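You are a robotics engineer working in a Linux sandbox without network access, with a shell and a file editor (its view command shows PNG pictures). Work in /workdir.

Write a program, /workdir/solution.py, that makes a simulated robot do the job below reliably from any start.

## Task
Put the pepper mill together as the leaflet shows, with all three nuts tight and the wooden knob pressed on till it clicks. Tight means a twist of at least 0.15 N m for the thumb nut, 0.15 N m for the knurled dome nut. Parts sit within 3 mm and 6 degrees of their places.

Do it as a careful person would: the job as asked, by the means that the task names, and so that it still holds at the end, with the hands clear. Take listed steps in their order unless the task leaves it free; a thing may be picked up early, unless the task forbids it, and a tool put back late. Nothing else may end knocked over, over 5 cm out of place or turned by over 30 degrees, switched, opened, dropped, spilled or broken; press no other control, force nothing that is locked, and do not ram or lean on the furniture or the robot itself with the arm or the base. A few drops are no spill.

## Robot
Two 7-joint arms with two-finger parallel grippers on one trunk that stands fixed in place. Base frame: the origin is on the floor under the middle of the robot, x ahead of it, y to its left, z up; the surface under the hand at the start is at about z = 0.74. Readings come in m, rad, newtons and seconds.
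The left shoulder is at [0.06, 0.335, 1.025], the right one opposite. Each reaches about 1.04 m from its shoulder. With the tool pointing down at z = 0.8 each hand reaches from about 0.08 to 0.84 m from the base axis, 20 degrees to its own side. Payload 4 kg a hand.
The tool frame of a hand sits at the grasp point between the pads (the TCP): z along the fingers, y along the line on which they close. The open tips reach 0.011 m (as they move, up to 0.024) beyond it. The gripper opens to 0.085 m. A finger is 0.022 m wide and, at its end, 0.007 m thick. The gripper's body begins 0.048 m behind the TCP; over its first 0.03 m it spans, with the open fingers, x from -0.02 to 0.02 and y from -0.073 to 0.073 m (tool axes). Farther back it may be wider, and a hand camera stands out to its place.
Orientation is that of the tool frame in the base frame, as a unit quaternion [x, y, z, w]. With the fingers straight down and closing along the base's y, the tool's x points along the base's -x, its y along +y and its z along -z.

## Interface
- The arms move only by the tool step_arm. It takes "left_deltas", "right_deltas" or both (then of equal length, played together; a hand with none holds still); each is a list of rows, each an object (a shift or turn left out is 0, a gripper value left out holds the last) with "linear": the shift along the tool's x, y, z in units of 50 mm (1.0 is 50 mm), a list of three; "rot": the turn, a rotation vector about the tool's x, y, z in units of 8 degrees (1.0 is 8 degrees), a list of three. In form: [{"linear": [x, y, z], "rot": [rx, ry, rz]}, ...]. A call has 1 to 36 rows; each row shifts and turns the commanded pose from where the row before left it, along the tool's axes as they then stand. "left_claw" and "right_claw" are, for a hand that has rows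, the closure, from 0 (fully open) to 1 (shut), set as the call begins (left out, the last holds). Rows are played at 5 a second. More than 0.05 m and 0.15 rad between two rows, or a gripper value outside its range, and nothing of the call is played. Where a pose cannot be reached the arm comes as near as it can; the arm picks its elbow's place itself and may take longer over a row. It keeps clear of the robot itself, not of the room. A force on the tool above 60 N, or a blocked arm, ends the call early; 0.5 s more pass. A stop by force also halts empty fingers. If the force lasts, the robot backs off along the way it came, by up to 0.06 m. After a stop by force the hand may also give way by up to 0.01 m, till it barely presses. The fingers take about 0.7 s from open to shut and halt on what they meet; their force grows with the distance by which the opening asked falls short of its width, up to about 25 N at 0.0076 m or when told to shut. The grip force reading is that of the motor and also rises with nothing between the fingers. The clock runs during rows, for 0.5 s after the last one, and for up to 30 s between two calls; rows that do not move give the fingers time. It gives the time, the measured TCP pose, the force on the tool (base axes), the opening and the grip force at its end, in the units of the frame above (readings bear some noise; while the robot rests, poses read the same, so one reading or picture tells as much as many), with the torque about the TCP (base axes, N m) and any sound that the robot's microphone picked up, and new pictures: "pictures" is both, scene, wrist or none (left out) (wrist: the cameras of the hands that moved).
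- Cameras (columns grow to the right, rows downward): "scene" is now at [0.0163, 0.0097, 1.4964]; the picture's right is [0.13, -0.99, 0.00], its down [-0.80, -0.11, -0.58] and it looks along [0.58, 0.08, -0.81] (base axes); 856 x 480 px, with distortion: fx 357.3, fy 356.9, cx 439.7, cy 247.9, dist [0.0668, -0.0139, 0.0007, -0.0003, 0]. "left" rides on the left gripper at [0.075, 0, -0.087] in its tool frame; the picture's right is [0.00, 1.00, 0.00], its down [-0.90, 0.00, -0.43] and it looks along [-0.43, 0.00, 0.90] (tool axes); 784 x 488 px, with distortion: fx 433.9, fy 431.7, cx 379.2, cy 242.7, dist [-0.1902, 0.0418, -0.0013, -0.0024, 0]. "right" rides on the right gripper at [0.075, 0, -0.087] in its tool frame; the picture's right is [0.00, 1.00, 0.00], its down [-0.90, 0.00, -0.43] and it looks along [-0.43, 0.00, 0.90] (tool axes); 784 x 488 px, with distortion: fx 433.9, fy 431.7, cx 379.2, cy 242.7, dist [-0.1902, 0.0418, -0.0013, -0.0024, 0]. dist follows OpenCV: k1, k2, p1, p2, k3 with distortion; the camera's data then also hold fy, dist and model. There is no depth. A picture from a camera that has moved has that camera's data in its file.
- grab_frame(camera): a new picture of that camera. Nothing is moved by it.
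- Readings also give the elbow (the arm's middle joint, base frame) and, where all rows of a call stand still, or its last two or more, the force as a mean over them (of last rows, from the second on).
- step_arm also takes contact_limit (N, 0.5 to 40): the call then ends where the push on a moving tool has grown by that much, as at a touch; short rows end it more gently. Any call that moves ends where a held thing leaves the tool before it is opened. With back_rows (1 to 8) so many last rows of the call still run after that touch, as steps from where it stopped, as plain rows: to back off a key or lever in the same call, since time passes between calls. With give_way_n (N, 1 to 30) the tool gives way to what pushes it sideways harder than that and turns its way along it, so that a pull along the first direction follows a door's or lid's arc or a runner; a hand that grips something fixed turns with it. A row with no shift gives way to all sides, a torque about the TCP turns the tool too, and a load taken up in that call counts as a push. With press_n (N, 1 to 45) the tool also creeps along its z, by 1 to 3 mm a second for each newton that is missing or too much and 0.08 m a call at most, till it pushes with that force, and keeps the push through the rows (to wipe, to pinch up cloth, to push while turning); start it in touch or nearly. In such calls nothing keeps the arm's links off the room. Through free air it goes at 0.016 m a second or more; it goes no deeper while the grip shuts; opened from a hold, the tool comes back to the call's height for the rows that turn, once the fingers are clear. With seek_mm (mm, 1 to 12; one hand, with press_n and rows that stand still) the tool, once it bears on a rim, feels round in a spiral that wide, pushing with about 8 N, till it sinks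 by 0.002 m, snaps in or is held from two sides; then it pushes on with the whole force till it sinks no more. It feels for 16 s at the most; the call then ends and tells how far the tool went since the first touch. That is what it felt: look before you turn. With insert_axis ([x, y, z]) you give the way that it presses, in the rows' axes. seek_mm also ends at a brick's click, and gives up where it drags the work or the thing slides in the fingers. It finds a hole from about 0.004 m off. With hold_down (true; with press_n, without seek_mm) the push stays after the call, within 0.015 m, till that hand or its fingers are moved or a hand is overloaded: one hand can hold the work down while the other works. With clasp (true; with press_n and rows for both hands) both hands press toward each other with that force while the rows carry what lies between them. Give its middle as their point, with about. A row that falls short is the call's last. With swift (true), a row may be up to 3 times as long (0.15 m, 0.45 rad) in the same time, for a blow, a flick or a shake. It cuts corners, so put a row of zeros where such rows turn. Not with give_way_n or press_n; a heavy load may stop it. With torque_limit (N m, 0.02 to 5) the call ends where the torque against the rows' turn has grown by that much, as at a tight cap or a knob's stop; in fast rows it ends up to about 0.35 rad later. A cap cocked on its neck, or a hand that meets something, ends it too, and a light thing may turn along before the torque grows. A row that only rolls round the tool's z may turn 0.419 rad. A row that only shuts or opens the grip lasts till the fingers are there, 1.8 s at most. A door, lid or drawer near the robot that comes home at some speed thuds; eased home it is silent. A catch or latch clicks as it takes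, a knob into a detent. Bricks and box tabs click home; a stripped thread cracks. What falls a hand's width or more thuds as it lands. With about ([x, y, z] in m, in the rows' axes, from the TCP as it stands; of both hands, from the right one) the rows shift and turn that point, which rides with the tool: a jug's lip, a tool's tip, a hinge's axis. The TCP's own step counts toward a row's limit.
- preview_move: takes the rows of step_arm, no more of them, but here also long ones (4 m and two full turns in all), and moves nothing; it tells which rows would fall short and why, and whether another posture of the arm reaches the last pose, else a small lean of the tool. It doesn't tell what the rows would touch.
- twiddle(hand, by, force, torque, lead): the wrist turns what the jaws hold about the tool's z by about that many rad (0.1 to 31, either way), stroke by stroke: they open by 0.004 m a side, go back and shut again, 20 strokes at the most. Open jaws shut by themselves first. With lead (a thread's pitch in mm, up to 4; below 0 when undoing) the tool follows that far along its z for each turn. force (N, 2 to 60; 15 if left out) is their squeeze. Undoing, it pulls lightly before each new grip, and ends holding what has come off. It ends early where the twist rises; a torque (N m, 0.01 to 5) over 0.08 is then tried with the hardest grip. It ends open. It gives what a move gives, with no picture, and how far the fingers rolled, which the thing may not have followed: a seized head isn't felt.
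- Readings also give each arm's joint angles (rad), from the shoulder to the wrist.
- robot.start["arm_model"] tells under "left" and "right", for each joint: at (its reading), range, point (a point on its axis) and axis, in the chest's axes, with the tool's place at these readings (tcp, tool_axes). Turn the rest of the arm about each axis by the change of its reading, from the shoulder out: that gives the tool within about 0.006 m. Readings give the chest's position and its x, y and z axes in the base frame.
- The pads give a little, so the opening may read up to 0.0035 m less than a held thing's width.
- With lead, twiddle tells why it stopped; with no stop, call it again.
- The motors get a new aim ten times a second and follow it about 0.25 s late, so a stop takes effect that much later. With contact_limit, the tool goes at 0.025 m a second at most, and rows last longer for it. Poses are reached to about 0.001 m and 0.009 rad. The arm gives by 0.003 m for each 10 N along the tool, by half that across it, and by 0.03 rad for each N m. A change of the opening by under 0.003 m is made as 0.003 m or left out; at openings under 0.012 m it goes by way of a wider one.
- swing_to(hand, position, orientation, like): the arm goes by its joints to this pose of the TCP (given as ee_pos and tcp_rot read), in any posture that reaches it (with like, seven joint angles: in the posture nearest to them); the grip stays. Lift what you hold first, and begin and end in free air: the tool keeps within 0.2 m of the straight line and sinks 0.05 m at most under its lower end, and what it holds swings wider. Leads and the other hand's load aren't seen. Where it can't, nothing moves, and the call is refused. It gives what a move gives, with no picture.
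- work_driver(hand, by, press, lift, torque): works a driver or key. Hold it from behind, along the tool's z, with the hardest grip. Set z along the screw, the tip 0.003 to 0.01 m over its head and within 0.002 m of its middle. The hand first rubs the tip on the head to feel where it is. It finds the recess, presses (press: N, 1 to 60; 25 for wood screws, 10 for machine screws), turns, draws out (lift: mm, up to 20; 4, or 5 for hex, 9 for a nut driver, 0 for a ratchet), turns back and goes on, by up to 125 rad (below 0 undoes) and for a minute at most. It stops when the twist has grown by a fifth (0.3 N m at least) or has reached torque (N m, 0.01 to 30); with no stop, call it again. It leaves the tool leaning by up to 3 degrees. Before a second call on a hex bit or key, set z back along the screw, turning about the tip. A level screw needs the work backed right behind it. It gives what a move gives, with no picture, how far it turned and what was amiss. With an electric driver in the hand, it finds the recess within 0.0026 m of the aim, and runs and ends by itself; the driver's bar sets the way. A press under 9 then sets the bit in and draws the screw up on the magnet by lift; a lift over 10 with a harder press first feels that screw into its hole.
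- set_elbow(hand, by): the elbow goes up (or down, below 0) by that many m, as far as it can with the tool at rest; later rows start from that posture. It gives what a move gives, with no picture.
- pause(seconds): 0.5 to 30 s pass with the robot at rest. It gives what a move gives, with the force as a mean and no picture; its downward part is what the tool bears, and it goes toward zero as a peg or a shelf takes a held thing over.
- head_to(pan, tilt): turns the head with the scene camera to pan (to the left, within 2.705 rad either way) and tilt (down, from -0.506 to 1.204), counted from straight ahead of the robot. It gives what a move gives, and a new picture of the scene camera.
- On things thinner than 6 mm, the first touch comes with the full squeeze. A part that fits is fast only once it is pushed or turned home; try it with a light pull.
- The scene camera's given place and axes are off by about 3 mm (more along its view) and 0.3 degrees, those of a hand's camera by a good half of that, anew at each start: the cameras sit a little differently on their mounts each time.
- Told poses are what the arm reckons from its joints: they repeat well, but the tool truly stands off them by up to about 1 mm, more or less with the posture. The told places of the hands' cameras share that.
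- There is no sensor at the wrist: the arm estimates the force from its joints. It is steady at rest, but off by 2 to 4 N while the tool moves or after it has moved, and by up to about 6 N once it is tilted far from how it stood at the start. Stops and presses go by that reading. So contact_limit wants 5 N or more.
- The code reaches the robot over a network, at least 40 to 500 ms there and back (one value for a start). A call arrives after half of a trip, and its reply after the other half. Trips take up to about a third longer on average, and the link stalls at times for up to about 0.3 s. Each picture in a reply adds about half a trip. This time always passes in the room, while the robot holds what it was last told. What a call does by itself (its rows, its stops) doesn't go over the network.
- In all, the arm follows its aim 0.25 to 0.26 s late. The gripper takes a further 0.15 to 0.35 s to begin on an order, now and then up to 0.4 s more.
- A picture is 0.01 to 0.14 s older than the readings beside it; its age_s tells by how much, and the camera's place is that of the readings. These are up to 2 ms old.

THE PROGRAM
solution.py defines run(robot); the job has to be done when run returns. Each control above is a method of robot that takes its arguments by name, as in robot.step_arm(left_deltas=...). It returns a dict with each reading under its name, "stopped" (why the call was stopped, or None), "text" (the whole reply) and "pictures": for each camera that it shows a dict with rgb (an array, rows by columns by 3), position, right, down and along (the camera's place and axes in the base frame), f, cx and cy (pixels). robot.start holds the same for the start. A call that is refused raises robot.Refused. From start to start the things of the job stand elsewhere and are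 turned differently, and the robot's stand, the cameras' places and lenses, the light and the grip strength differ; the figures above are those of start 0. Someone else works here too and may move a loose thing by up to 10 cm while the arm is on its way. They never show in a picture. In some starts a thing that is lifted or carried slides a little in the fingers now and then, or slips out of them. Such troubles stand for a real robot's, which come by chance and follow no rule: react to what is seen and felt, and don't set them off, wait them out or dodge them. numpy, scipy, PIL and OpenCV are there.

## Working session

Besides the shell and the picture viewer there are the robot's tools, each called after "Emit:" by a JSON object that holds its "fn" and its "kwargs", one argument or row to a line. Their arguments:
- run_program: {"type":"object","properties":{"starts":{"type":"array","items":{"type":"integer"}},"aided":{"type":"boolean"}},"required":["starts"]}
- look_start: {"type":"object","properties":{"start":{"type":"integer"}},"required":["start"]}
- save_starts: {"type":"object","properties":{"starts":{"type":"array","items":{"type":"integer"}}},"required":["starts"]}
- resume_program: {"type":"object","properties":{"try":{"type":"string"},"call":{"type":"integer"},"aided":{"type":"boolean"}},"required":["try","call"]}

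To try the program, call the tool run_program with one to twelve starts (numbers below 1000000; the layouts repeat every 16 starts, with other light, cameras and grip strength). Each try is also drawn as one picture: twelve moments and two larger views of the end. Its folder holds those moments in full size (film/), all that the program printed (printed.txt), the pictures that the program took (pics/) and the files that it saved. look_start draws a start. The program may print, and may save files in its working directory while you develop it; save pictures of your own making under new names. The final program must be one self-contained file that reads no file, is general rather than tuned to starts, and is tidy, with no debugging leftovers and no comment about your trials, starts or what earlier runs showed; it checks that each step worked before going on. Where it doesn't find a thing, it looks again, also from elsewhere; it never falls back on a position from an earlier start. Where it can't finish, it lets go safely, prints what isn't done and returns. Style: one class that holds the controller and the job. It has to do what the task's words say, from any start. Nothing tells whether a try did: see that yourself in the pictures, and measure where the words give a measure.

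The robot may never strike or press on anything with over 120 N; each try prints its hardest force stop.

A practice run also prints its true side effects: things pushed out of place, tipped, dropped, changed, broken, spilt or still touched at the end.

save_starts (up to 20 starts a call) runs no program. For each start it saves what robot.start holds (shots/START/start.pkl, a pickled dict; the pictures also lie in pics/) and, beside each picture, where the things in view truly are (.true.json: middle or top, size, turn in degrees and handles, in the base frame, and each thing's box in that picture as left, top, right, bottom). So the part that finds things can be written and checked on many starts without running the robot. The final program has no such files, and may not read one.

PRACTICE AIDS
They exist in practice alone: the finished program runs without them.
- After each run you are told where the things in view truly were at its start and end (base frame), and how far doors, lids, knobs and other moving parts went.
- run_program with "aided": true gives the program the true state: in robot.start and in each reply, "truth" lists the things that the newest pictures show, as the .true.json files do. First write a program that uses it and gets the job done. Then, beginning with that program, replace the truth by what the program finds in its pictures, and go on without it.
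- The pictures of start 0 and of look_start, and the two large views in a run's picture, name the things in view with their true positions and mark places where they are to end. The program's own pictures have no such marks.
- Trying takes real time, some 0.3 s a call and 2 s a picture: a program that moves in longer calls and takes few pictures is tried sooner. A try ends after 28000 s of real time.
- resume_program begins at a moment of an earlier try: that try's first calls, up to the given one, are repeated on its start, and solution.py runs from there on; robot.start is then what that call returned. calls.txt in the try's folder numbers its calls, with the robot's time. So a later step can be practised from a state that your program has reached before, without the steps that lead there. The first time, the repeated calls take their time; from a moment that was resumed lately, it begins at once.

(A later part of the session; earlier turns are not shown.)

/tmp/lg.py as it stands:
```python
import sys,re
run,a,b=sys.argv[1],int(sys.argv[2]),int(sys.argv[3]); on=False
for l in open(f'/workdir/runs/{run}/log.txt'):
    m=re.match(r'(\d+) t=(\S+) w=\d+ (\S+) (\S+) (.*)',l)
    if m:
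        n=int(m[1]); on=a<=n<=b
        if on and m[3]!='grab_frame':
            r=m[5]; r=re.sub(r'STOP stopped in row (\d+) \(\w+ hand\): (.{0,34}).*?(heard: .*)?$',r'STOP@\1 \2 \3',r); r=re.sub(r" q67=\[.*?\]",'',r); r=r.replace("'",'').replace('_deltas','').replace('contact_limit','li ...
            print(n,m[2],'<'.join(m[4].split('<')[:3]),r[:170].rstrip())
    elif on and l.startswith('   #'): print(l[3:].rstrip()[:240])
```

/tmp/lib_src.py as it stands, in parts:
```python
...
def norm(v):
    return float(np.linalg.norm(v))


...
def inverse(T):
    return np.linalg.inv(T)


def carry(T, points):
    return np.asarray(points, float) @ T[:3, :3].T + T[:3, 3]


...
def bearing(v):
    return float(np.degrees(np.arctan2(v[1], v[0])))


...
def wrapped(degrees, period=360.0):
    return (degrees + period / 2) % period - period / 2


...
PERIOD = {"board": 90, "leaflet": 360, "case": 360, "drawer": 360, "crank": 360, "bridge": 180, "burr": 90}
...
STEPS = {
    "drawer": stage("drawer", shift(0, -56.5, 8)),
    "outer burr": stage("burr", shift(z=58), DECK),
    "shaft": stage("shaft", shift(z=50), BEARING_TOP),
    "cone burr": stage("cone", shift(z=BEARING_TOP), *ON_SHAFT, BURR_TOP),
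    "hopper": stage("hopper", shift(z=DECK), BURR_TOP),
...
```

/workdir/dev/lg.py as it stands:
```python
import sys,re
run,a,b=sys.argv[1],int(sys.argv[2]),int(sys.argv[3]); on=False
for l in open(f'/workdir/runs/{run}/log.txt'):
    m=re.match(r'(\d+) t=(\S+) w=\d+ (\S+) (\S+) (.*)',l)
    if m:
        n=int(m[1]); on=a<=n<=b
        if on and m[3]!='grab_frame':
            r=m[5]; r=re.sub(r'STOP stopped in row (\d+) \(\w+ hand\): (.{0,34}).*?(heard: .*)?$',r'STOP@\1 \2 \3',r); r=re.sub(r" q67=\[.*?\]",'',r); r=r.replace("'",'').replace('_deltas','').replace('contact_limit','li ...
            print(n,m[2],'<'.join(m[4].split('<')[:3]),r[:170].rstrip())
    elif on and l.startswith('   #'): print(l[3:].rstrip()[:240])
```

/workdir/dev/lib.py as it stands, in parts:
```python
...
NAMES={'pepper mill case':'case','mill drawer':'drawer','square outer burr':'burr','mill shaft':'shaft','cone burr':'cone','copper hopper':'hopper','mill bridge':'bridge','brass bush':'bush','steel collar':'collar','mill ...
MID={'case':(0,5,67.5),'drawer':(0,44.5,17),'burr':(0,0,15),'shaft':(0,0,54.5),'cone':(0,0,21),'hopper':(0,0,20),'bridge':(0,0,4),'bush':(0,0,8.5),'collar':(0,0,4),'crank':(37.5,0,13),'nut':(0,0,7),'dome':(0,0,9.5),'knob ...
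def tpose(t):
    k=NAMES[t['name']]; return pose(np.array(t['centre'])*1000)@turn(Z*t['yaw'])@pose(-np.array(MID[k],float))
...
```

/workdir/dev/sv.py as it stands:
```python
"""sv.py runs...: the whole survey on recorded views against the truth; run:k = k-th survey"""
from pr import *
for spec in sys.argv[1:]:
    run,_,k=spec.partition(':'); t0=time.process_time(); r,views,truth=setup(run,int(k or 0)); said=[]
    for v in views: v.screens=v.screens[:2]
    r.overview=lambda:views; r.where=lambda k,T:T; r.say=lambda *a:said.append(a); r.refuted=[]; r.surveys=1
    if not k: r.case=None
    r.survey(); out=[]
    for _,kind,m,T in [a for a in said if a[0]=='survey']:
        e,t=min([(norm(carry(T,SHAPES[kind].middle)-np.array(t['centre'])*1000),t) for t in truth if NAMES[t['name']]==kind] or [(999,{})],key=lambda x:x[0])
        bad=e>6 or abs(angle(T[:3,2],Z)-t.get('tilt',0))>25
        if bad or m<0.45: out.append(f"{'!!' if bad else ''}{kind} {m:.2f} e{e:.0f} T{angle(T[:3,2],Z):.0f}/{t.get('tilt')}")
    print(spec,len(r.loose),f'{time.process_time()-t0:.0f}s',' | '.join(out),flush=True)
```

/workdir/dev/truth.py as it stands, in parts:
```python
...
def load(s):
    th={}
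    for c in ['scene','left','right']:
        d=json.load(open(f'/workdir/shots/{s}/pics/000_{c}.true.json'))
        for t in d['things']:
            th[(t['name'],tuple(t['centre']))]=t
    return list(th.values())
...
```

```bash
cd /workdir && python3 dev/lg.py 016_start32 494 530 | cut -c1-260; grep -A3 -E "^50[0-9] .*twiddle" runs/016_start32/log.txt | cut -c1-900
```

```text
494 1354.9 steer<hold_crank<tighten {right: 3, lim: 8} r:[568.6, -4.6, 905.8] F[-0.6, -1.5, 0.3] g25.6/0.0
495 1356.2 set_fingers<hold_crank<tighten {right: 1, right_claw: 1.0} r:[568.7, -4.7, 905.7] F[-0.7, -1.6, 0.4] g6.0/40.4
# pin 6.00 [0.1 1.6 4.2]
496 1357.4 steer<hold_crank<tighten {right: 3, lim: 6.0} r:[569.6, -3.2, 910.3] F[-2.6, -1.3, -2.5] g6.0/40.3
# gauge dome nut case 0.68 d[0.  0.  0.2] 0.0 | crank 0.55 [ -0.5  -0.1 139.7] lean[-0.1  0.2] y0.5 | dome nut 0.67 [ -1.2   0.3 155.1] lean[-0.4 -0.1] y-0.5
499 1361.7 steer<tighten<assemble {left: 3, lim: 8} l:[557.7, 93.9, 934.9] F[1.2, 0.2, 0.4] g39.1/0.0
500 1362.7 steer<tighten<assemble {left: 2, lim: 8} l:[557.9, 92.7, 927.9] F[-0.1, 1.7, 1.8] g39.1/0.1
501 1363.6 steer<tighten<assemble {left: 2, lim: 8} l:[558.4, 93.9, 922.8] F[-0.8, 0.5, 3.6] g39.1/0.2
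502 1428.8 screw_down<tighten<assemble {hand: left, by: 31, force: 15, torque: 0.25, lead: 1.0} l:[558.3, 92.4, 921.1] F[1.2, 0.7, 0.5] g35.2/0.0  fingers rolled: 17.977 strokes: 6
503 1499.8 screw_down<tighten<assemble {hand: left, by: 31, force: 15, torque: 0.25, lead: 1.0} l:[558.0, 92.9, 919.4] F[-0.1, 0.4, 1.8] g35.2/0.0  fingers rolled: 15.708 strokes: 6
504 1541.8 screw_down<tighten<assemble {hand: left, by: 31, force: 15, torque: 0.25, lead: 1.0} l:[560.3, 92.0, 918.6] F[-1.2, 1.4, 2.5] g35.2/0.1 STOP the twist at the wrist rose to the torque asked for finge
505 1553.3 screw_down<tighten<assemble {hand: left, by: 31, force: 15, torque: 0.25, lead: 1.0} l:[560.4, 92.3, 918.7] F[-1.2, 0.2, 1.9] g36.0/0.0 STOP the twist at the wrist rose to the torque asked for finge
506 1554.8 set_fingers<let_go<tighten {left: 1, left_claw: 0.546} l:[560.4, 92.3, 918.7] F[-1.2, 0.2, 1.9] g38.9/0.0
507 1555.9 let_go<tighten<assemble {left: 3} l:[560.6, 92.6, 947.3] F[0.8, -0.6, -0.4] g38.9/0.1
# gauge dome nut case 0.68 d[-0.1 -0.5 -0. ] -0.0 | crank 0.50 [ -0.1   0.7 140.1] lean[0.6 0.9] y-0.5 | dome nut 0.41 [ -0.4  -0.1 150.9] lean[0.1 0.1] y-0.2
510 1560.1 set_fingers<tighten<assemble {right: 1, right_claw: 0.694} r:[568.8, -3.3, 910.2] F[-1.9, 0.0, -0.9] g26.0/0.0
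511 1561.4 tighten<assemble<persist {right: 4} r:[573.7, -44.0, 929.5] F[-2.6, 1.3, -1.2] g26.0/0.0
# TROUBLE dome nut the dome nut is not tight
# CHECKPOINT trouble 511 cpu 269
512 1563.0 notice_loss<recover<persist {seconds: 1}
513 1565.3 steer<clear_hands<recover {left: 9, lim: 15} l:[560.2, 92.0, 986.4] F[-0.5, -0.2, -1.5] g38.9/0.0
514 1567.7 steer<clear_hands<recover {right: 9, lim: 15} r:[574.1, -42.6, 970.1] F[-1.5, 0.7, -2.4] g26.0/0.1
515 1575.6 travel<park<clear_hands {left: 36, right: 36} l:[350.6, 501.1, 1039.2] F[1.4, 0.5, 0.8] g38.9/0.1 r:[347.6, -499.9, 1040.1] F[-0.3, 0.0, 0.5] g26.0/0.1
516 1576.3 travel<park<clear_hands {left: 1, right: 1} l:[350.7, 500.8, 1039.0] F[1.4, 0.5, 0.8] g38.9/0.1 r:[347.6, -499.9, 1040.1] F[-0.4, 0.1, 0.6] g26.0/0.1
517 1580.2 travel<bring<tighten {left: 16, left_claw: 0.546} l:[558.1, 91.8, 942.5] F[1.1, -1.3, 0.4] g38.9/0.0
518 1584.2 travel<hold_crank<tighten {right: 17, right_claw: 0.694} r:[573.2, -44.2, 928.2] F[-1.5, 1.9, -1.0] g26.0/0.0
# gauge dome nut case 0.68 d[-0.5  1.5  0.6] -0.1 | crank 0.57 [ -0.1   1.1 140.1] lean[0.3 0.9] y-1.6 | dome nut 0.49 [  2.4   1.  148.3] lean[-0.3 -0.5] y-0.0
521 1589.1 steer<hold_crank<tighten {right: 7, lim: 8} r:[569.7, -15.4, 916.4] F[-2.1, -0.8, -0.8] g26.0/0.1
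522 1590.4 steer<hold_crank<tighten {right: 3, lim: 8} r:[569.0, -2.4, 910.1] F[-2.3, -0.9, 0.2] g26.0/0.1
523 1591.7 set_fingers<hold_crank<tighten {right: 1, right_claw: 1.0} r:[569.2, -2.4, 909.9] F[-2.0, 0.2, 0.0] g6.0/40.7
# pin 6.00 [1.2 0.4 0.9]
524 1592.5 steer<hold_crank<tighten {right: 1, lim: 6.0} r:[570.2, -2.0, 910.3] F[-2.2, 0.2, -0.4] g6.0/40.3
# gauge dome nut case 0.67 d[ 0.1 -0.1  0.6] -0.1 | crank 0.50 [  0.3  -0.4 139.6] lean[-0.6 -0.1] y0.8 | dome nut 0.40 [  2.    0.8 148.4] lean[-0.3 -0.8] y0.1
527 1596.3 steer<tighten<assemble {left: 4, lim: 8} l:[560.0, 90.0, 928.0] F[0.9, 1.0, 1.1] g38.9/0.0
528 1597.2 steer<tighten<assemble {left: 2, lim: 8} l:[560.1, 91.0, 921.5] F[-0.7, 1.1, 1.9] g38.9/0.0
529 1598.2 steer<tighten<assemble {left: 2, lim: 8} l:[559.3, 90.4, 917.1] F[0.6, 0.1, 2.7] g38.9/0.1
530 1611.8 screw_down<tighten<assemble {hand: left, by: 31, force: 15, torque: 0.25, lead: 1.0} l:[559.6, 90.6, 917.0] F[0.6, 0.6, 0.5] g37.2/0.1 STOP the twist at the wrist rose to the torque asked for finger
502 t=1428.8 w=3570 twiddle screw_down<tighten<assemble<persist<build {'hand': 'left', 'by': 31, 'force': 15, 'torque': 0.25, 'lead': 1.0} l:[558.3, 92.4, 921.1] F[1.2, 0.7, 0.5] g35.2/0.0 q67=[1.285, 2.847]  fingers rolled: 17.977 strokes: 6
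503 t=1499.8 w=3732 twiddle screw_down<tighten<assemble<persist<build {'hand': 'left', 'by': 31, 'force': 15, 'torque': 0.25, 'lead': 1.0} l:[558.0, 92.9, 919.4] F[-0.1, 0.4, 1.8] g35.2/0.0 q67=[1.304, 2.847]  fingers rolled: 15.708 strokes: 6
504 t=1541.8 w=3824 twiddle screw_down<tighten<assemble<persist<build {'hand': 'left', 'by': 31, 'force': 15, 'torque': 0.25, 'lead': 1.0} l:[560.3, 92.0, 918.6] F[-1.2, 1.4, 2.5] g35.2/0.1 q67=[1.251, 1.988] STOP the twist at the wrist rose to the torque asked for fingers rolled: 5.288 strokes: 4 stopped: the twist at the wrist rose to the torque asked for
505 t=1553.3 w=3846 twiddle screw_down<tighten<assemble<persist<build {'hand': 'left', 'by': 31, 'force': 15, 'torque': 0.25, 'lead': 1.0} l:[560.4, 92.3, 918.7] F[-1.2, 0.2, 1.9] g36.0/0.0 q67=[1.257, 2.059] STOP the twist at the wrist rose to the torque asked for fingers rolled: 0.035 strokes: 2 stopped: the twist at the wrist rose to the torque asked for
506 t=1554.8 w=3849 step_arm set_fingers<let_go<tighten<assemble<persist<build {'left_deltas': 1, 'left_claw': 0.546} l:[560.4, 92.3, 918.7] F[-1.2, 0.2, 1.9] g38.9/0.0 q67=[1.257, 2.059] 
507 t=1555.9 w=3851 step_arm let_go<tighten<assemble<persist<build {'left_deltas': 3} l:[560.6, 92.6, 947.3] F[0.8, -0.6, -0.4] g38.9/0.1 q67=[1.326, 2.077] 
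508 t=1555.9 w=3853 grab_frame gauge<tighten<assemble<persist<build {'camera': 'left'} 
```

```bash
cd /workdir; cat /tmp/bash_jobs.1000/08a8552f85a9/stdout | tail -6; ps aux | grep -E "sv.py" | head; for s in 32 33 34 35 37 44 47; do echo "== $s"; dev/py ct.py 016_start$s 2>&1 | grep -i "dome" | cut -c1-200 | tail -6; done
```

```text
016_start35 13 88s dome 0.43 e2 T0/0
016_start36 13 89s hopper 0.40 e2 T0/0 | dome 0.31 e2 T0/0
016_start37 13 83s burr 0.40 e2 T0/0 | dome 0.37 e1 T0/0
016_start40 13 83s burr 0.44 e2 T0/0 | dome 0.36 e0 T0/0
016_start42 13 80s dome 0.45 e2 T0/0 | drawer 0.45 e2 T6/5
016_start44 13 77s dome 0.31 e2 T33/35
agent    19601  0.0  0.0   4320  2684 ?        S    20:28   0:00 grep -E sv.py
== 32
492 dome nut: case err [-0.8 -0.1  0.6] -0.3 | crank true [ 37.6  -0.6 151.5] err [0.9 0.6 0. ] yaw -1.0/-0.4 tilt 4 | dome true [  0.4  -0.1 164.5] err [-0.1 -0.1 -0.6] tilt 0
498 dome nut: case err [-0.8 -0.1  0.7] -0.3 | crank true [ 36.7   0.5 155.5] err [ 0.3 -0.2 -2.9] yaw 0.0/0.5 tilt 3 | dome true [ -1.6   0.2 164.5] err [0.4 0.2 0.1] tilt 1
509 dome nut: case err [ 0.1 -1.7  0.5] -0.3 | crank true [ 37.6  -0.6 153.5] err [-0.   0.8 -1. ] yaw -2.0/-0.5 tilt 0 | dome true [  0.5   0.9 158.5] err [-0.9 -1.   1.9] tilt 1
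520 dome nut: case err [-0.4 -0.3  1.1] -0.3 | crank true [ 39.6  -0.9 153.5] err [-2.   0.8 -1. ] yaw -2.0/-1.6 tilt 1 | dome true [  1.4  -0.2 158.5] err [ 1.   1.2 -0.7] tilt 1
526 dome nut: case err [-0.3 -0.4  1.1] -0.4 | crank true [ 38.7   0.2 153.5] err [-1.   0.1 -0.8] yaw 0.0/0.8 tilt 1 | dome true [  1.4  -0.2 158.5] err [ 0.5  1.  -0.6] tilt 1
534 dome nut: case err [-0.1  0.   0.6] -0.2 | crank true [ 38.7   0.2 153.5] err [-1.4  0.2 -0.9] yaw -1.0/0.3 tilt 1 | dome true [  1.5   0.8 158.5] err [ 1.4 -0.6 -4.1] tilt 1
== 33
485 dome nut: case err [ 3.2 -0.7  0.4] 0.1 | shaft true [  0.2   0.5 105.5] err [-0.2 -0.3 -0.9] tilt 0 | crank true [ 38.7   0.9 151.5] err [-0.8  0.7  0. ] yaw 2.0/1.6 tilt 4 | dome true [  1.6  -1
488 dome nut: case err [ 3.2 -0.7  0.5] 0.1 | shaft true [  0.2   0.5 105.5] err [-0.1 -0.4 -0.9] tilt 0 | crank true [ 38.7   0.9 151.5] err [-0.9  0.8  0.2] yaw 2.0/1.6 tilt 4 | dome true [  1.1   0
497 dome nut: case err [ 3.1 -0.7  0.2] 0.1 | crank true [ 38.7   0.9 151.5] err [-0.4  0.7  0.2] yaw 2.0/1.8 tilt 4 | dome true [  1.1   0.1 164.5] err [-0.6  0.2  0. ] tilt 0
502 dome nut: case err [-1.2  1.7 -1.8] 0.0 | crank true [ 38.7   0.9 151.5] err [-0.2  0.6  0. ] yaw 2.0/1.9 tilt 4 | dome true [  1.1   0.1 164.5] err [-0.7 -0.1 -0.9] tilt 0
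508 dome nut: case err [-1.3  1.8 -1.8] 0.0 | crank true [ 37.4   0.4 154.5] err [ 0.   0.1 -2. ] yaw 3.0/1.6 tilt 3 | dome true [ -1.   -2.2 164.5] err [-1.6  1.1  1.7] tilt 1
519 dome nut: case err [ 0.3  2.4 -2. ] -0.0 | crank true [ 37.8   1.3 153.5] err [-0.3  0.1 -0.5] yaw 1.0/1.6 tilt 1 | dome true [  0.2   0.5 158.5] err [ 1.8  0.1 -0.4] tilt 1
== 34
450 dome nut: case err [-2.  -0.3  1.1] 0.3 | shaft true [ -0.3   0.  105.5] err [ 0.2  0.1 -0.9] tilt 0 | crank true [ 36.8   0.1 152.5] err [ 0.5  0.4 -0.8] yaw 1.0/0.6 tilt 4 | dome true [ -1.4  -1
453 dome nut: case err [-1.8 -0.3  0.9] 0.3 | shaft true [ -0.3   0.  105.5] err [ 0.3 -0.  -1. ] tilt 0 | crank true [ 36.8   0.1 152.5] err [ 0.3  0.4 -0.6] yaw 1.0/0.5 tilt 4 | dome true [ -0.3   0
462 dome nut: case err [-1.8 -0.1  1.3] 0.3 | crank true [ 37.8   1.  151.5] err [-0.7 -0.1  0.3] yaw 0.0/0.2 tilt 4 | dome true [ -0.3   0.  164.5] err [-0.6  0.4  0.2] tilt 0
467 dome nut: case err [-0.5  0.2  1.1] 0.3 | crank true [ 37.8   1.  151.5] err [-0.4 -0.1  0.2] yaw 0.0/0.4 tilt 4 | dome true [ -0.3   0.  164.5] err [-1.   0.4  0.4] tilt 0
473 dome nut: case err [-0.5  0.2  1.3] 0.3 | crank true [ 36.7  -0.9 156.5] err [ 0.6  0.4 -3.9] yaw 0.0/-0.5 tilt 4 | dome true [ -1.3  -0.9 164.5] err [-0.4  0.5  0.3] tilt 1
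484 dome nut: case err [-0.2 -0.6  1.5] 0.3 | crank true [ 37.8   0.  153.5] err [-0.9 -0.6 -0.5] yaw -1.0/-1.4 tilt 0 | dome true [ -0.2   1.  158.5] err [-1.   0.7 -1.9] tilt 0
== 35
449 dome nut: case err [-0.4 -0.   1.1] 0.3 | shaft true [ -0.9  -0.3 105.5] err [ 0.8  0.2 -0.9] tilt 0 | crank true [ 37.9  -0.2 151.5] err [-0.2 -0.7  0.1] yaw 0.0/-0.4 tilt 4 | dome true [  1.2  -
452 dome nut: case err [-0.2 -0.1  0.9] 0.3 | shaft true [ -0.9  -0.3 105.5] err [ 0.9  0.4 -0.9] tilt 0 | crank true [ 37.9  -0.2 151.5] err [-0.1 -0.7  0.1] yaw 0.0/-0.5 tilt 4 | dome true [  0.1  -
461 dome nut: case err [-0.5 -0.2  1.3] 0.3 | crank true [ 37.9  -0.2 151.5] err [-0.3 -0.2  0.2] yaw -1.0/-0.9 tilt 4 | dome true [ -0.1   0.9 164.5] err [-0.  -0.3  0.4] tilt 1
466 dome nut: case err [-0.2 -1.6  0.8] 0.2 | crank true [ 37.9  -0.2 151.5] err [-0.2 -0.1 -0.1] yaw -1.0/-0.6 tilt 4 | dome true [ -0.1   0.9 164.5] err [-0.4 -0.2 -0.4] tilt 1
472 dome nut: case err [-0.3 -1.6  0.8] 0.2 | crank true [ 36.9  -0.4 154.5] err [ 0.7 -0.7 -2.1] yaw -2.0/-1.8 tilt 3 | dome true [ -1.1   0.7 164.5] err [ 0.2  0.3 -0. ] tilt 1
483 dome nut: case err [1.1 0.9 0.3] 0.3 | crank true [ 38.9  -0.  153.5] err [-1.6 -0.9 -0.4] yaw -2.0/-2.4 tilt 1 | dome true [  1.6   2.3 158.5] err [-1.7 -1.2  0.3] tilt 1
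== 37
493 dome nut: case err [0.4 0.2 1.2] 0.1 | shaft true [ -0.9   0.1 105.5] err [ 0.9  0.2 -0.7] tilt 0 | crank true [ 36.8   0.5 151.5] err [ 1.2 -0.2 -0.1] yaw -1.0/-0.8 tilt 4 | dome true [ -1.2  -1.
496 dome nut: case err [ 0.3 -0.2  1.4] 0.1 | shaft true [ -0.9   0.1 105.5] err [ 1.   0.2 -0.9] tilt 0 | crank true [ 36.8   0.5 151.5] err [ 1.7 -0.1 -0. ] yaw -1.0/-0.7 tilt 4 | dome true [ -0.7  
505 dome nut: case err [0.7 0.1 0.8] 0.2 | crank true [ 37.8   0.4 151.5] err [ 0.8 -0.1 -0.1] yaw 0.0/-0.6 tilt 4 | dome true [ -0.9   0.1 164.5] err [ 0.4  0.4 -0. ] tilt 1
510 dome nut: case err [0.6 1.1 1. ] 0.4 | crank true [ 37.8   0.4 151.5] err [ 0.1  0.1 -0. ] yaw 0.0/-0.6 tilt 4 | dome true [ -0.9   0.1 164.5] err [-0.3  0.5  0.7] tilt 1
516 dome nut: case err [0.7 1.1 1.2] 0.4 | crank true [ 36.8   0.5 155.5] err [ 0.8 -0.3 -2.6] yaw 0.0/0.1 tilt 4 | dome true [ -1.9   0.2 164.5] err [-0.6  0.3  0.5] tilt 1
527 dome nut: case err [0.7 1.1 0. ] 0.4 | crank true [ 38.9   1.2 153.5] err [-0.9 -0.5 -0.5] yaw -1.0/0.1 tilt 1 | dome true [  1.4   1.7 158.5] err [-1.5 -0.6  0.6] tilt 1
== 44
476 dome nut: case err [-1.2 -1.3  1.1] -0.3 | crank true [ 39.    0.  151.5] err [ 0.1  0.7 -0.1] yaw -1.0/-0.5 tilt 4 | dome true [  1.    1.  164.5] err [ 0.  -0.3 -0.3] tilt 1
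482 dome nut: case err [-1.3 -1.3  1.3] -0.4 | crank true [ 37.   -1.  156.5] err [ 0.1  0.5 -3.6] yaw -1.0/-0.7 tilt 4 | dome true [ -1.    0.  164.5] err [-0.5  0.1  0.3] tilt 1
493 dome nut: case err [-0.7 -0.5  0.5] -0.4 | crank true [ 37.   -1.  154.5] err [ 0.7  0.6 -1.5] yaw -2.0/-1.6 tilt 0 | dome true [ -1.    1.  158.5] err [ 2.2 -1.   2.1] tilt 0
504 dome nut: case err [-1.8 -1.1  1. ] -0.4 | crank true [ 38.   -1.  153.5] err [ 0.4  0.7 -0.4] yaw -2.0/-1.8 tilt 1 | dome true [  1.    1.  158.5] err [ 0.8  0.3 -0.7] tilt 1
510 dome nut: case err [-1.7 -1.1  1. ] -0.4 | crank true [ 37.   -1.  153.5] err [ 0.8  0.1 -0.5] yaw -2.0/-1.0 tilt 1 | dome true [  0.    1.  158.5] err [ 1.9  0.5 -2.1] tilt 1
518 dome nut: case err [-0.8 -1.1  1.2] -0.4 | crank true [ 38.    0.  153.5] err [ 0.1 -0.8 -0.6] yaw -3.0/-1.2 tilt 1 | dome true [  1.    1.  158.5] err [ 0.2 -0.3 -2.6] tilt 1
== 47
494 dome nut: case err [-1.6 -0.2  0.5] -0.2 | crank true [ 37.2   0.3 151.5] err [ 0.5 -0.6 -0. ] yaw 0.0/0.1 tilt 4 | dome true [ -0.9   1.  164.5] err [ 0.1 -1.  -0.1] tilt 0
500 dome nut: case err [-1.5 -0.2  0.6] -0.2 | crank true [ 36.2   0.3 156.5] err [ 0.7 -0.6 -4. ] yaw 0.0/-0.2 tilt 4 | dome true [ -1.8  -0.1 164.5] err [ 0.7 -0.2 -0.2] tilt 1
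511 dome nut: case err [-0.4 -1.4  0.3] -0.2 | crank true [ 37.2  -0.7 153.5] err [-0.3  0.2 -0.3] yaw -1.0/0.1 tilt 0 | dome true [  0.2   0.  158.5] err [-0.3 -1.8  3.5] tilt 0
522 dome nut: case err [-1.7 -1.1  0.7] -0.3 | crank true [ 37.2  -0.7 153.5] err [ 0.3  0.6 -0. ] yaw -1.0/-0.1 tilt 0 | dome true [  0.2   0.  158.5] err [ 0.7  0.8 -0.3] tilt 0
528 dome nut: case err [-1.7 -1.1  0.5] -0.2 | crank true [ 37.2  -0.7 153.5] err [ 0.6  0.2 -0.4] yaw -1.0/-0.3 tilt 0 | dome true [  0.2   0.  158.5] err [0.4 0.7 0.2] tilt 0
536 dome nut: case err [-1.7 -0.6  0.3] -0.1 | crank true [ 37.2   0.3 153.5] err [-2.   1.   4.8] yaw -2.0/2.3 tilt 1 | dome true [  0.1   1.  158.5] err [ 1.1 -0.5 -2.4] tilt 1
```

```bash
cd /workdir && for s in 32 33 34 35 37 44 47; do echo "== $s"; grep -E "heard|# press|torque asked" runs/016_start$s/log.txt | sed -E 's/^([0-9]+) t=\S+ w=\S+ (\S+) ([a-z_]+<[a-z_]+).*(fingers rolled: \S+|heard: .*).*/\1 \3 \4/' | cut -c1-120 | tr '\n' ';'; echo; done; cat runs/016_start47/printed.txt | tail -30; ls runs/016_start47 | grep -v "^v[0-9]" | tr '\n' ' '
```

```text
== 32
287 screw_down<tighten fingers rolled: 4.957;288 screw_down<tighten fingers rolled: 0.017;336 screw_down<tighten fingers rolled: 12.147;337 screw_down<tighten fingers rolled: 0.017;504 screw_down<tighten fingers rolled: 5.288;505 screw_down<tighten fingers rolled: 0.035;530 screw_down<tighten fingers rolled: 0.349;   # press 20 [ 1.9 -0.2  0.5] False;562 press<fit heard: snap;   # press 28 [ 2.5 -1.2 -1.1] True;
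== 33
309 screw_down<tighten fingers rolled: 7.645;310 screw_down<tighten fingers rolled: 0.017;362 screw_down<tighten fingers rolled: 9.006;364 screw_down<tighten fingers rolled: 0.035;514 screw_down<tighten fingers rolled: 5.794;515 screw_down<tighten fingers rolled: 0.035;   # press 20 [ 0.4 -0.1  1.3] False;549 press<fit heard: snap;   # press 28 [ 1.8  0.5 -3.8] True;
== 34
278 screw_down<tighten fingers rolled: 4.957;279 screw_down<tighten fingers rolled: 0.035;328 screw_down<tighten fingers rolled: 5.864;329 screw_down<tighten fingers rolled: 0.017;479 screw_down<tighten fingers rolled: 5.463;480 screw_down<tighten fingers rolled: 0.035;   # press 20 [2.5 0.  7.4] False;515 press<fit heard: snap;   # press 28 [ 2.5 -0.8 -2.9] True;
== 35
279 screw_down<tighten fingers rolled: 5.411;280 screw_down<tighten fingers rolled: 0.035;328 screw_down<tighten fingers rolled: 11.956;329 screw_down<tighten fingers rolled: 0.017;478 screw_down<tighten fingers rolled: 5.498;479 screw_down<tighten fingers rolled: 0.035;   # press 20 [ 1.5 -0.6  1.8] False;516 press<fit heard: snap;   # press 28 [ 1.4 -1.5 -1. ] True;
== 37
322 screw_down<tighten fingers rolled: 8.098;323 screw_down<tighten fingers rolled: 0.035;372 screw_down<tighten fingers rolled: 9.006;373 screw_down<tighten fingers rolled: 0.035;522 screw_down<tighten fingers rolled: 5.219;523 screw_down<tighten fingers rolled: 0.035;   # press 20 [ 1.1 -0.3  1.3] False;556 press<fit heard: snap;   # press 28 [ 2.2 -0.2 -2.2] True;
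== 44
287 screw_down<tighten fingers rolled: 4.957;288 screw_down<tighten fingers rolled: 0.035;337 screw_down<tighten fingers rolled: 9.442;338 screw_down<tighten fingers rolled: 0.035;488 screw_down<tighten fingers rolled: 4.625;489 screw_down<tighten fingers rolled: 0.384;514 screw_down<tighten fingers rolled: 0.401;557 press<fit heard: snap;   # press 20 [ 0.8 -0.3  0. ] True;
== 47
276 screw_down<tighten fingers rolled: 4.957;277 screw_down<tighten fingers rolled: 0.035;325 screw_down<tighten fingers rolled: 9.442;326 screw_down<tighten fingers rolled: 0.035;506 screw_down<tighten fingers rolled: 5.341;507 screw_down<tighten fingers rolled: 0.035;532 screw_down<tighten fingers rolled: 0.384;   # press 20 [ 1.4 -0.6  1.6] False;565 press<fit heard: snap;   # press 28 [ 0.9 -0.2 -5.9] True;
513 TROUBLE dome nut the dome nut is not tight
wall 4394 cpu 305 calls 573 done 13
calls.txt ck_000.pkl ck_075.pkl ck_103.pkl ck_131.pkl ck_170.pkl ck_199.pkl ck_234.pkl ck_283.pkl ck_332.pkl ck_370.pkl ck_401.pkl ck_430.pkl ck_513.pkl ck_538.pkl film film.png g036.pkl g039.pkl g044.pkl g049.pkl g054.pkl g059.pkl g063.pkl g068.pkl g074.pkl g091.pkl g094.pkl g103.pkl g119.pkl g122.pkl g131.pkl g148.pkl g151.pkl g161.pkl g170.pkl g187.pkl g190.pkl g199.pkl g216.pkl g219.pkl g225.pkl g234.pkl g250.pkl g253.pkl g262.pkl g267.pkl g283.pkl g299.pkl g302.pkl g311.pkl g316.pkl g332.pkl g349.pkl g352.pkl g362.pkl g370.pkl g386.pkl g389.pkl g401.pkl g417.pkl g420.pkl g430.pkl g477.pkl g480.pkl g489.pkl g494.pkl g500.pkl g511.pkl g522.pkl g528.pkl g536.pkl g555.pkl g558.pkl g569.pkl log.txt pics printed.txt solution.py 
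```

```bash
cd /workdir && for s in 41 46; do python3 dev/lg.py 016_start$s 252 272 | cut -c1-200; echo; done; grep -h TROUBLE runs/016_*/printed.txt | sed -E 's/^[0-9]+ //' | sort | uniq -c
```

```text
252 549.2 let_go<release<fit {right: 4} r:[573.0, 22.4, 916.5] F[1.6, -0.3, -0.6] g37.5/0.0
# gauge bridge case 0.71 d[-0.1  0.2 -0.1] -0.0 | bridge 0.74 [  0.5   0.4 115.1] lean[-0.7 -0.2] y-0.2
# CHECKPOINT left thumb nut 254 cpu 176
255 555.2 travel<park<study {left: 15} l:[350.4, 501.8, 1041.7] F[-0.3, -0.3, 0.5] g85.1/0.1
256 558.9 travel<study<inspect {right: 11, right_claw: 0.0} r:[698.1, -97.2, 820.5] F[0.5, 0.2, -2.7] g85.1/0.0
258 563.5 travel<study<inspect {right: 17, right_claw: 0.0} r:[700.1, -65.5, 824.2] F[1.2, -0.9, -0.9] g85.1/0.0
# match nut 0.70 [712.2 -76.3 745.3] T0 y-0 | 0.64 [712.2 -76.3 745.3] T0 y-0 | 0.14 [715.7 -84.9 747.9] T49 y106 |
# rival 0.39
# plan nut right 1.07 [711.8 -77.8 768.1] lean 15 yaw 75 grip [-1.6  0.  28.1] goal [575.1  70.1 891. ] lean 15 yaw 88
260 571.2 travel<bring<take {right: 15, right_claw: 0.551} r:[711.5, -76.5, 823.3] F[0.2, -0.5, -1.5] g38.4/0.1
# sight nut [-0.4 -0.3 -1.2] 0.79 0.46 0.80
262 574.2 steer<take<fetch {right: 9, lim: 8} r:[711.5, -78.9, 780.0] F[1.0, 1.2, -1.3] g38.4/0.1
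263 575.5 steer<take<fetch {right: 3, lim: 8} r:[711.9, -77.7, 767.1] F[-1.2, 1.2, -1.4] g38.4/0.1
# sight nut [-0.2 -0.4  0.7] 0.81 0.76
265 577.5 set_fingers<take<fetch {right: 1, right_claw: 1.0} r:[712.1, -78.3, 767.7] F[0.1, 0.8, -2.2] g24.4/43.3
# gripped nut 24.40 [ 6.5 -0.  26.9] [ 5.8  0.  27.6]
266 579.1 take<fetch<assemble {right: 5} r:[712.0, -77.0, 807.9] F[3.4, 0.6, -3.2] g0.0/30.5 STOP@5 the held thing left the tool; the
# TROUBLE left thumb nut the nut slipped out of the fingers
# CHECKPOINT trouble 266 cpu 180
267 580.7 notice_loss<recover<persist {seconds: 1}
268 583.2 steer<clear_hands<recover {right: 9, lim: 15} r:[711.6, -77.2, 848.1] F[1.5, 0.1, -2.7] g0.0/31.3
269 587.7 travel<park<clear_hands {right: 19} r:[349.0, -499.9, 1039.4] F[-0.4, 1.6, -1.3] g0.0/30.8
270 592.9 travel<study<inspect {right: 17, right_claw: 0.0} r:[603.5, -126.6, 818.5] F[2.2, -0.4, -0.7] g85.1/0.0
272 597.2 travel<study<inspect {right: 16, right_claw: 0.0} r:[621.9, -108.7, 821.7] F[-0.1, -0.2, -2.8] g85.1/0.0

252 600.1 let_go<release<fit {right: 4} r:[519.9, 111.8, 918.2] F[0.1, -0.4, 0.7] g37.5/0.1
# gauge bridge case 0.72 d[-0.1  0.   0.3] -0.1 | bridge 0.74 [  0.1   0.5 115. ] lean[ 0.2 -0.2] y-0.1
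# CHECKPOINT left thumb nut 254 cpu 176
255 606.8 travel<park<study {left: 16} l:[351.1, 501.7, 1039.3] F[-0.2, 0.4, 0.7] g85.1/0.0
256 611.8 travel<study<inspect {right: 16, right_claw: 0.0} r:[525.5, -332.7, 832.0] F[0.5, 0.3, -0.8] g85.1/0.1
258 616.9 travel<study<inspect {right: 17, right_claw: 0.0} r:[536.2, -328.5, 832.1] F[-0.1, 1.0, 0.7] g85.1/0.0
# match nut 0.90 [ 529.6 -326.3  753.9] T0 y-0 | 0.82 [ 529.6 -326.3  753.9] T0 y-0 | 0.17 [ 528.5 -334.8  754.2] T87 y84 |
# rival 0.34
# plan nut right 1.24 [ 530.4 -327.6  776.7] lean 15 yaw 120 grip [-1.6  0.  29.6] goal [511.3 158.8 892.9] lean 15 yaw 83
260 624.2 travel<bring<take {right: 11, right_claw: 0.551} r:[531.0, -327.1, 830.7] F[-0.4, 1.2, -1.8] g38.4/0.1
# sight nut [-0.  -0.1  0.1] 0.82 0.82 0.80
262 627.5 steer<take<fetch {right: 8, lim: 8} r:[530.0, -328.0, 791.3] F[-0.1, 1.3, -0.2] g38.4/0.0
263 629.0 steer<take<fetch {right: 3, lim: 8} r:[530.0, -327.1, 776.4] F[1.0, 2.6, -1.0] g38.4/0.0
# sight nut [-0.1 -0.3  0.4] 0.83 0.77
265 631.4 set_fingers<take<fetch {right: 1, right_claw: 1.0} r:[530.3, -327.2, 776.9] F[1.3, 2.5, -1.1] g23.2/33.4
# gripped nut 23.20 [ 6.7  0.  28.2] [ 6.2  0.  29. ]
266 633.1 take<fetch<assemble {right: 5} r:[530.8, -326.8, 815.7] F[1.1, 0.3, -1.3] g0.0/25.6 STOP@5 the held thing left the tool; the
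# TROUBLE left thumb nut the nut slipped out of the fingers
# CHECKPOINT trouble 266 cpu 180
267 635.0 notice_loss<recover<persist {seconds: 1}
268 637.5 steer<clear_hands<recover {right: 8, lim: 15} r:[531.5, -327.4, 855.4] F[0.1, 0.3, -2.2] g0.0/25.0
269 640.8 travel<park<clear_hands {right: 12} r:[349.3, -499.8, 1039.7] F[0.1, 1.0, 0.0] g0.0/25.5
270 645.1 travel<study<inspect {left: 16, left_claw: 0.0} l:[646.1, 186.1, 827.3] F[0.0, 1.2, -1.2] g85.1/0.1
272 650.2 travel<study<inspect {left: 17, left_claw: 0.0} l:[648.1, 174.7, 826.8] F[-1.1, 0.4, 0.9] g85.1/0.1

      2 TROUBLE bridge the bridge is no longer where it was
     12 TROUBLE bush the bush caught on its way down
     20 TROUBLE bush the bush did not come down to its seat
      1 TROUBLE bush the bush is no longer where it was
      1 TROUBLE cone burr stopped in row 10 (left hand): the held thing left the tool; the commanded pose is now the measured one
      1 TROUBLE cone burr the cone is no longer where it was
      8 TROUBLE crank no grip on the crank is within reach
      3 TROUBLE dome nut the dome nut is not tight
      1 TROUBLE drawer stopped in row 8 (left hand): the held thing left the tool; the commanded pose is now the measured one
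      1 TROUBLE drawer the drawer is not where it should be
      1 TROUBLE hopper stopped in row 13 (left hand): the held thing left the tool; the commanded pose is now the measured one
      1 TROUBLE knob the knob is no longer where it was
      1 TROUBLE left thumb nut the nut is no longer where it was
      2 TROUBLE left thumb nut the nut slipped out of the fingers
```

```bash
cd /workdir && cat > dev/fin.py <<'E'
"""fin.py runs...: the last true places in the case's frame, as offsets from the seats"""
from lib import *
for run in sys.argv[1:]:
    d='/workdir/runs/'+run; last={}
    fs=sorted(glob.glob(d+'/v[0-9]*.pkl'),key=lambda f:int(f.split('/v')[-1][:-5]))
    for f in fs[-14:]:
        tr=pickle.load(open(f,'rb'))['truth'] or []
        C=[tpose(t) for t in tr if NAMES.get(t['name'])=='case']
        for t in tr:
            k=NAMES.get(t['name'])
            if k and k!='case' and C:
                T=inverse(C[0])@tpose(t); n=min((n for n,s in STEPS.items() if s.kind==k),key=lambda n:norm(STEPS[n].seat[:3,3]-T[:3,3]))
                last[n]=(carry(T,np.array(MID[k],float))-carry(STEPS[n].seat,np.array(MID[k],float)),wrapped(bearing(T[:3,0]),PERIOD.get(k,360)) if k in PERIOD else None)
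    print(run,' | '.join(f"{n} {np.round(last[n][0],1)}"+(f" y{last[n][1]:.0f}" if last[n][1] is not None else '') for n in STEPS if n in last))
E
dev/py fin.py 016_start{32,33,34,35,37,44,47}
```

```text
016_start32 drawer [ 0.8 -1.2  0.5] y-1 | outer burr [ 0.3 -1.1  0.5] y0 | shaft [ 1.4 -0.2  1. ] | cone burr [ 0.4 -0.1  0.5] | hopper [ 0.3 -1.1  0.5] | bridge [ 0.3 -1.1  0.5] y0 | left thumb nut [0.  0.1 0.5] | right thumb nut [ 0.6 -1.2  0.5] | bush [ 1.3 -1.2  0. ] | collar [ 1.3 -1.2  0.7] | crank [2.2 0.1 0.7] y1 | dome nut [ 2.2 -1.3  1.2] | knob [1.1 1.3 0.7]
016_start33 drawer [-1.  -0.1  0.5] y1 | outer burr [-0.2 -0.4  0.5] y0 | shaft [-0.2 -0.4  1. ] | cone burr [-0.2 -0.4  0.5] | hopper [-0.7  0.9  0.5] | bridge [-0.2 -0.4  0.5] y0 | left thumb nut [-0.4  0.1  0.5] | right thumb nut [-1.  -0.4  0.5] | bush [0.2 0.5 0. ] | collar [0.2 0.5 0.7] | crank [ 0.8 -0.   0.7] y0 | dome nut [1.1 0.1 1.2] | knob [0.1 0.9 0.7]
016_start34 drawer [ 0.  -2.   0.5] y1 | outer burr [ 0.7 -0.   0.5] y0 | shaft [ 0.7 -1.   1. ] | cone burr [-0.3  0.   0.5] | hopper [-0.3  0.   0.5] | bridge [-0.3 -1.   0.5] y0 | left thumb nut [-0.4 -0.4  0.5] | right thumb nut [-0.2 -0.6  0.5] | bush [ 0.7 -1.   0. ] | collar [ 0.7 -1.   0.7] | crank [ 1.3 -0.   0.7] y2 | dome nut [ 0.7 -1.   1.2] | knob [-0.1  0.9  0.7]
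016_start35 drawer [ 0.8 -1.2  0.5] y0 | outer burr [1.  0.1 0.5] y0 | shaft [1.  0.1 1. ] | cone burr [-0.1  0.9  0.5] | hopper [-0.1  0.9  0.5] | bridge [-0.1  0.9  0.5] y0 | left thumb nut [-0.2  0.5  0.5] | right thumb nut [0.1 0.3 0.5] | bush [1.  0.1 0. ] | collar [1.  0.1 0.7] | crank [1.2 1.  0.7] y1 | dome nut [1.  0.1 1.2] | knob [0.3 2.2 0.7]
016_start37 drawer [ 1.  -0.4  0.5] y0 | outer burr [0.3 0.9 0.5] y-0 | shaft [1.3 0.7 1. ] | cone burr [0.3 0.9 0.5] | hopper [ 1.1 -0.3  0.5] | bridge [ 0.1 -0.1  0.5] y0 | left thumb nut [0.5 0.5 0.5] | right thumb nut [-0.1  0.3  0.5] | bush [1.3 0.7 0. ] | collar [1.3 0.7 0.7] | crank [1.4 1.2 0.7] y1 | dome nut [2.3 0.5 1.2] | knob [0.7 2.3 0.7]
016_start44 drawer [ 1.  -2.   0.5] y0 | outer burr [1.  0.  0.5] y0 | shaft [1. 0. 1.] | cone burr [0.  0.  0.5] | hopper [1.  0.  0.5] | bridge [0.  0.  0.5] y0 | left thumb nut [-0.   1.   0.5] | right thumb nut [0.  0.  0.5] | bush [1. 0. 0.] | collar [1.  0.  0.7] | crank [1.5 0.  0.7] y0 | dome nut [2.  0.  1.2] | knob [1.  0.  0.7]
016_start47 drawer [-0.4 -1.   0.5] y0 | outer burr [-0.8 -0.   0.5] y0 | shaft [0.2 0.  1. ] | cone burr [-0.8 -0.   0.5] | hopper [1.2 0.  0.5] | bridge [-0.8 -0.   0.5] y0 | left thumb nut [0.1 0.3 0.5] | right thumb nut [-0.8 -0.3  0.5] | bush [-0.8 -0.   0. ] | collar [0.2 0.  0.7] | crank [-0.3  0.3  0.7] y0 | dome nut [0.2 0.  1.2] | knob [-0.8 -0.3  1.7]
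```

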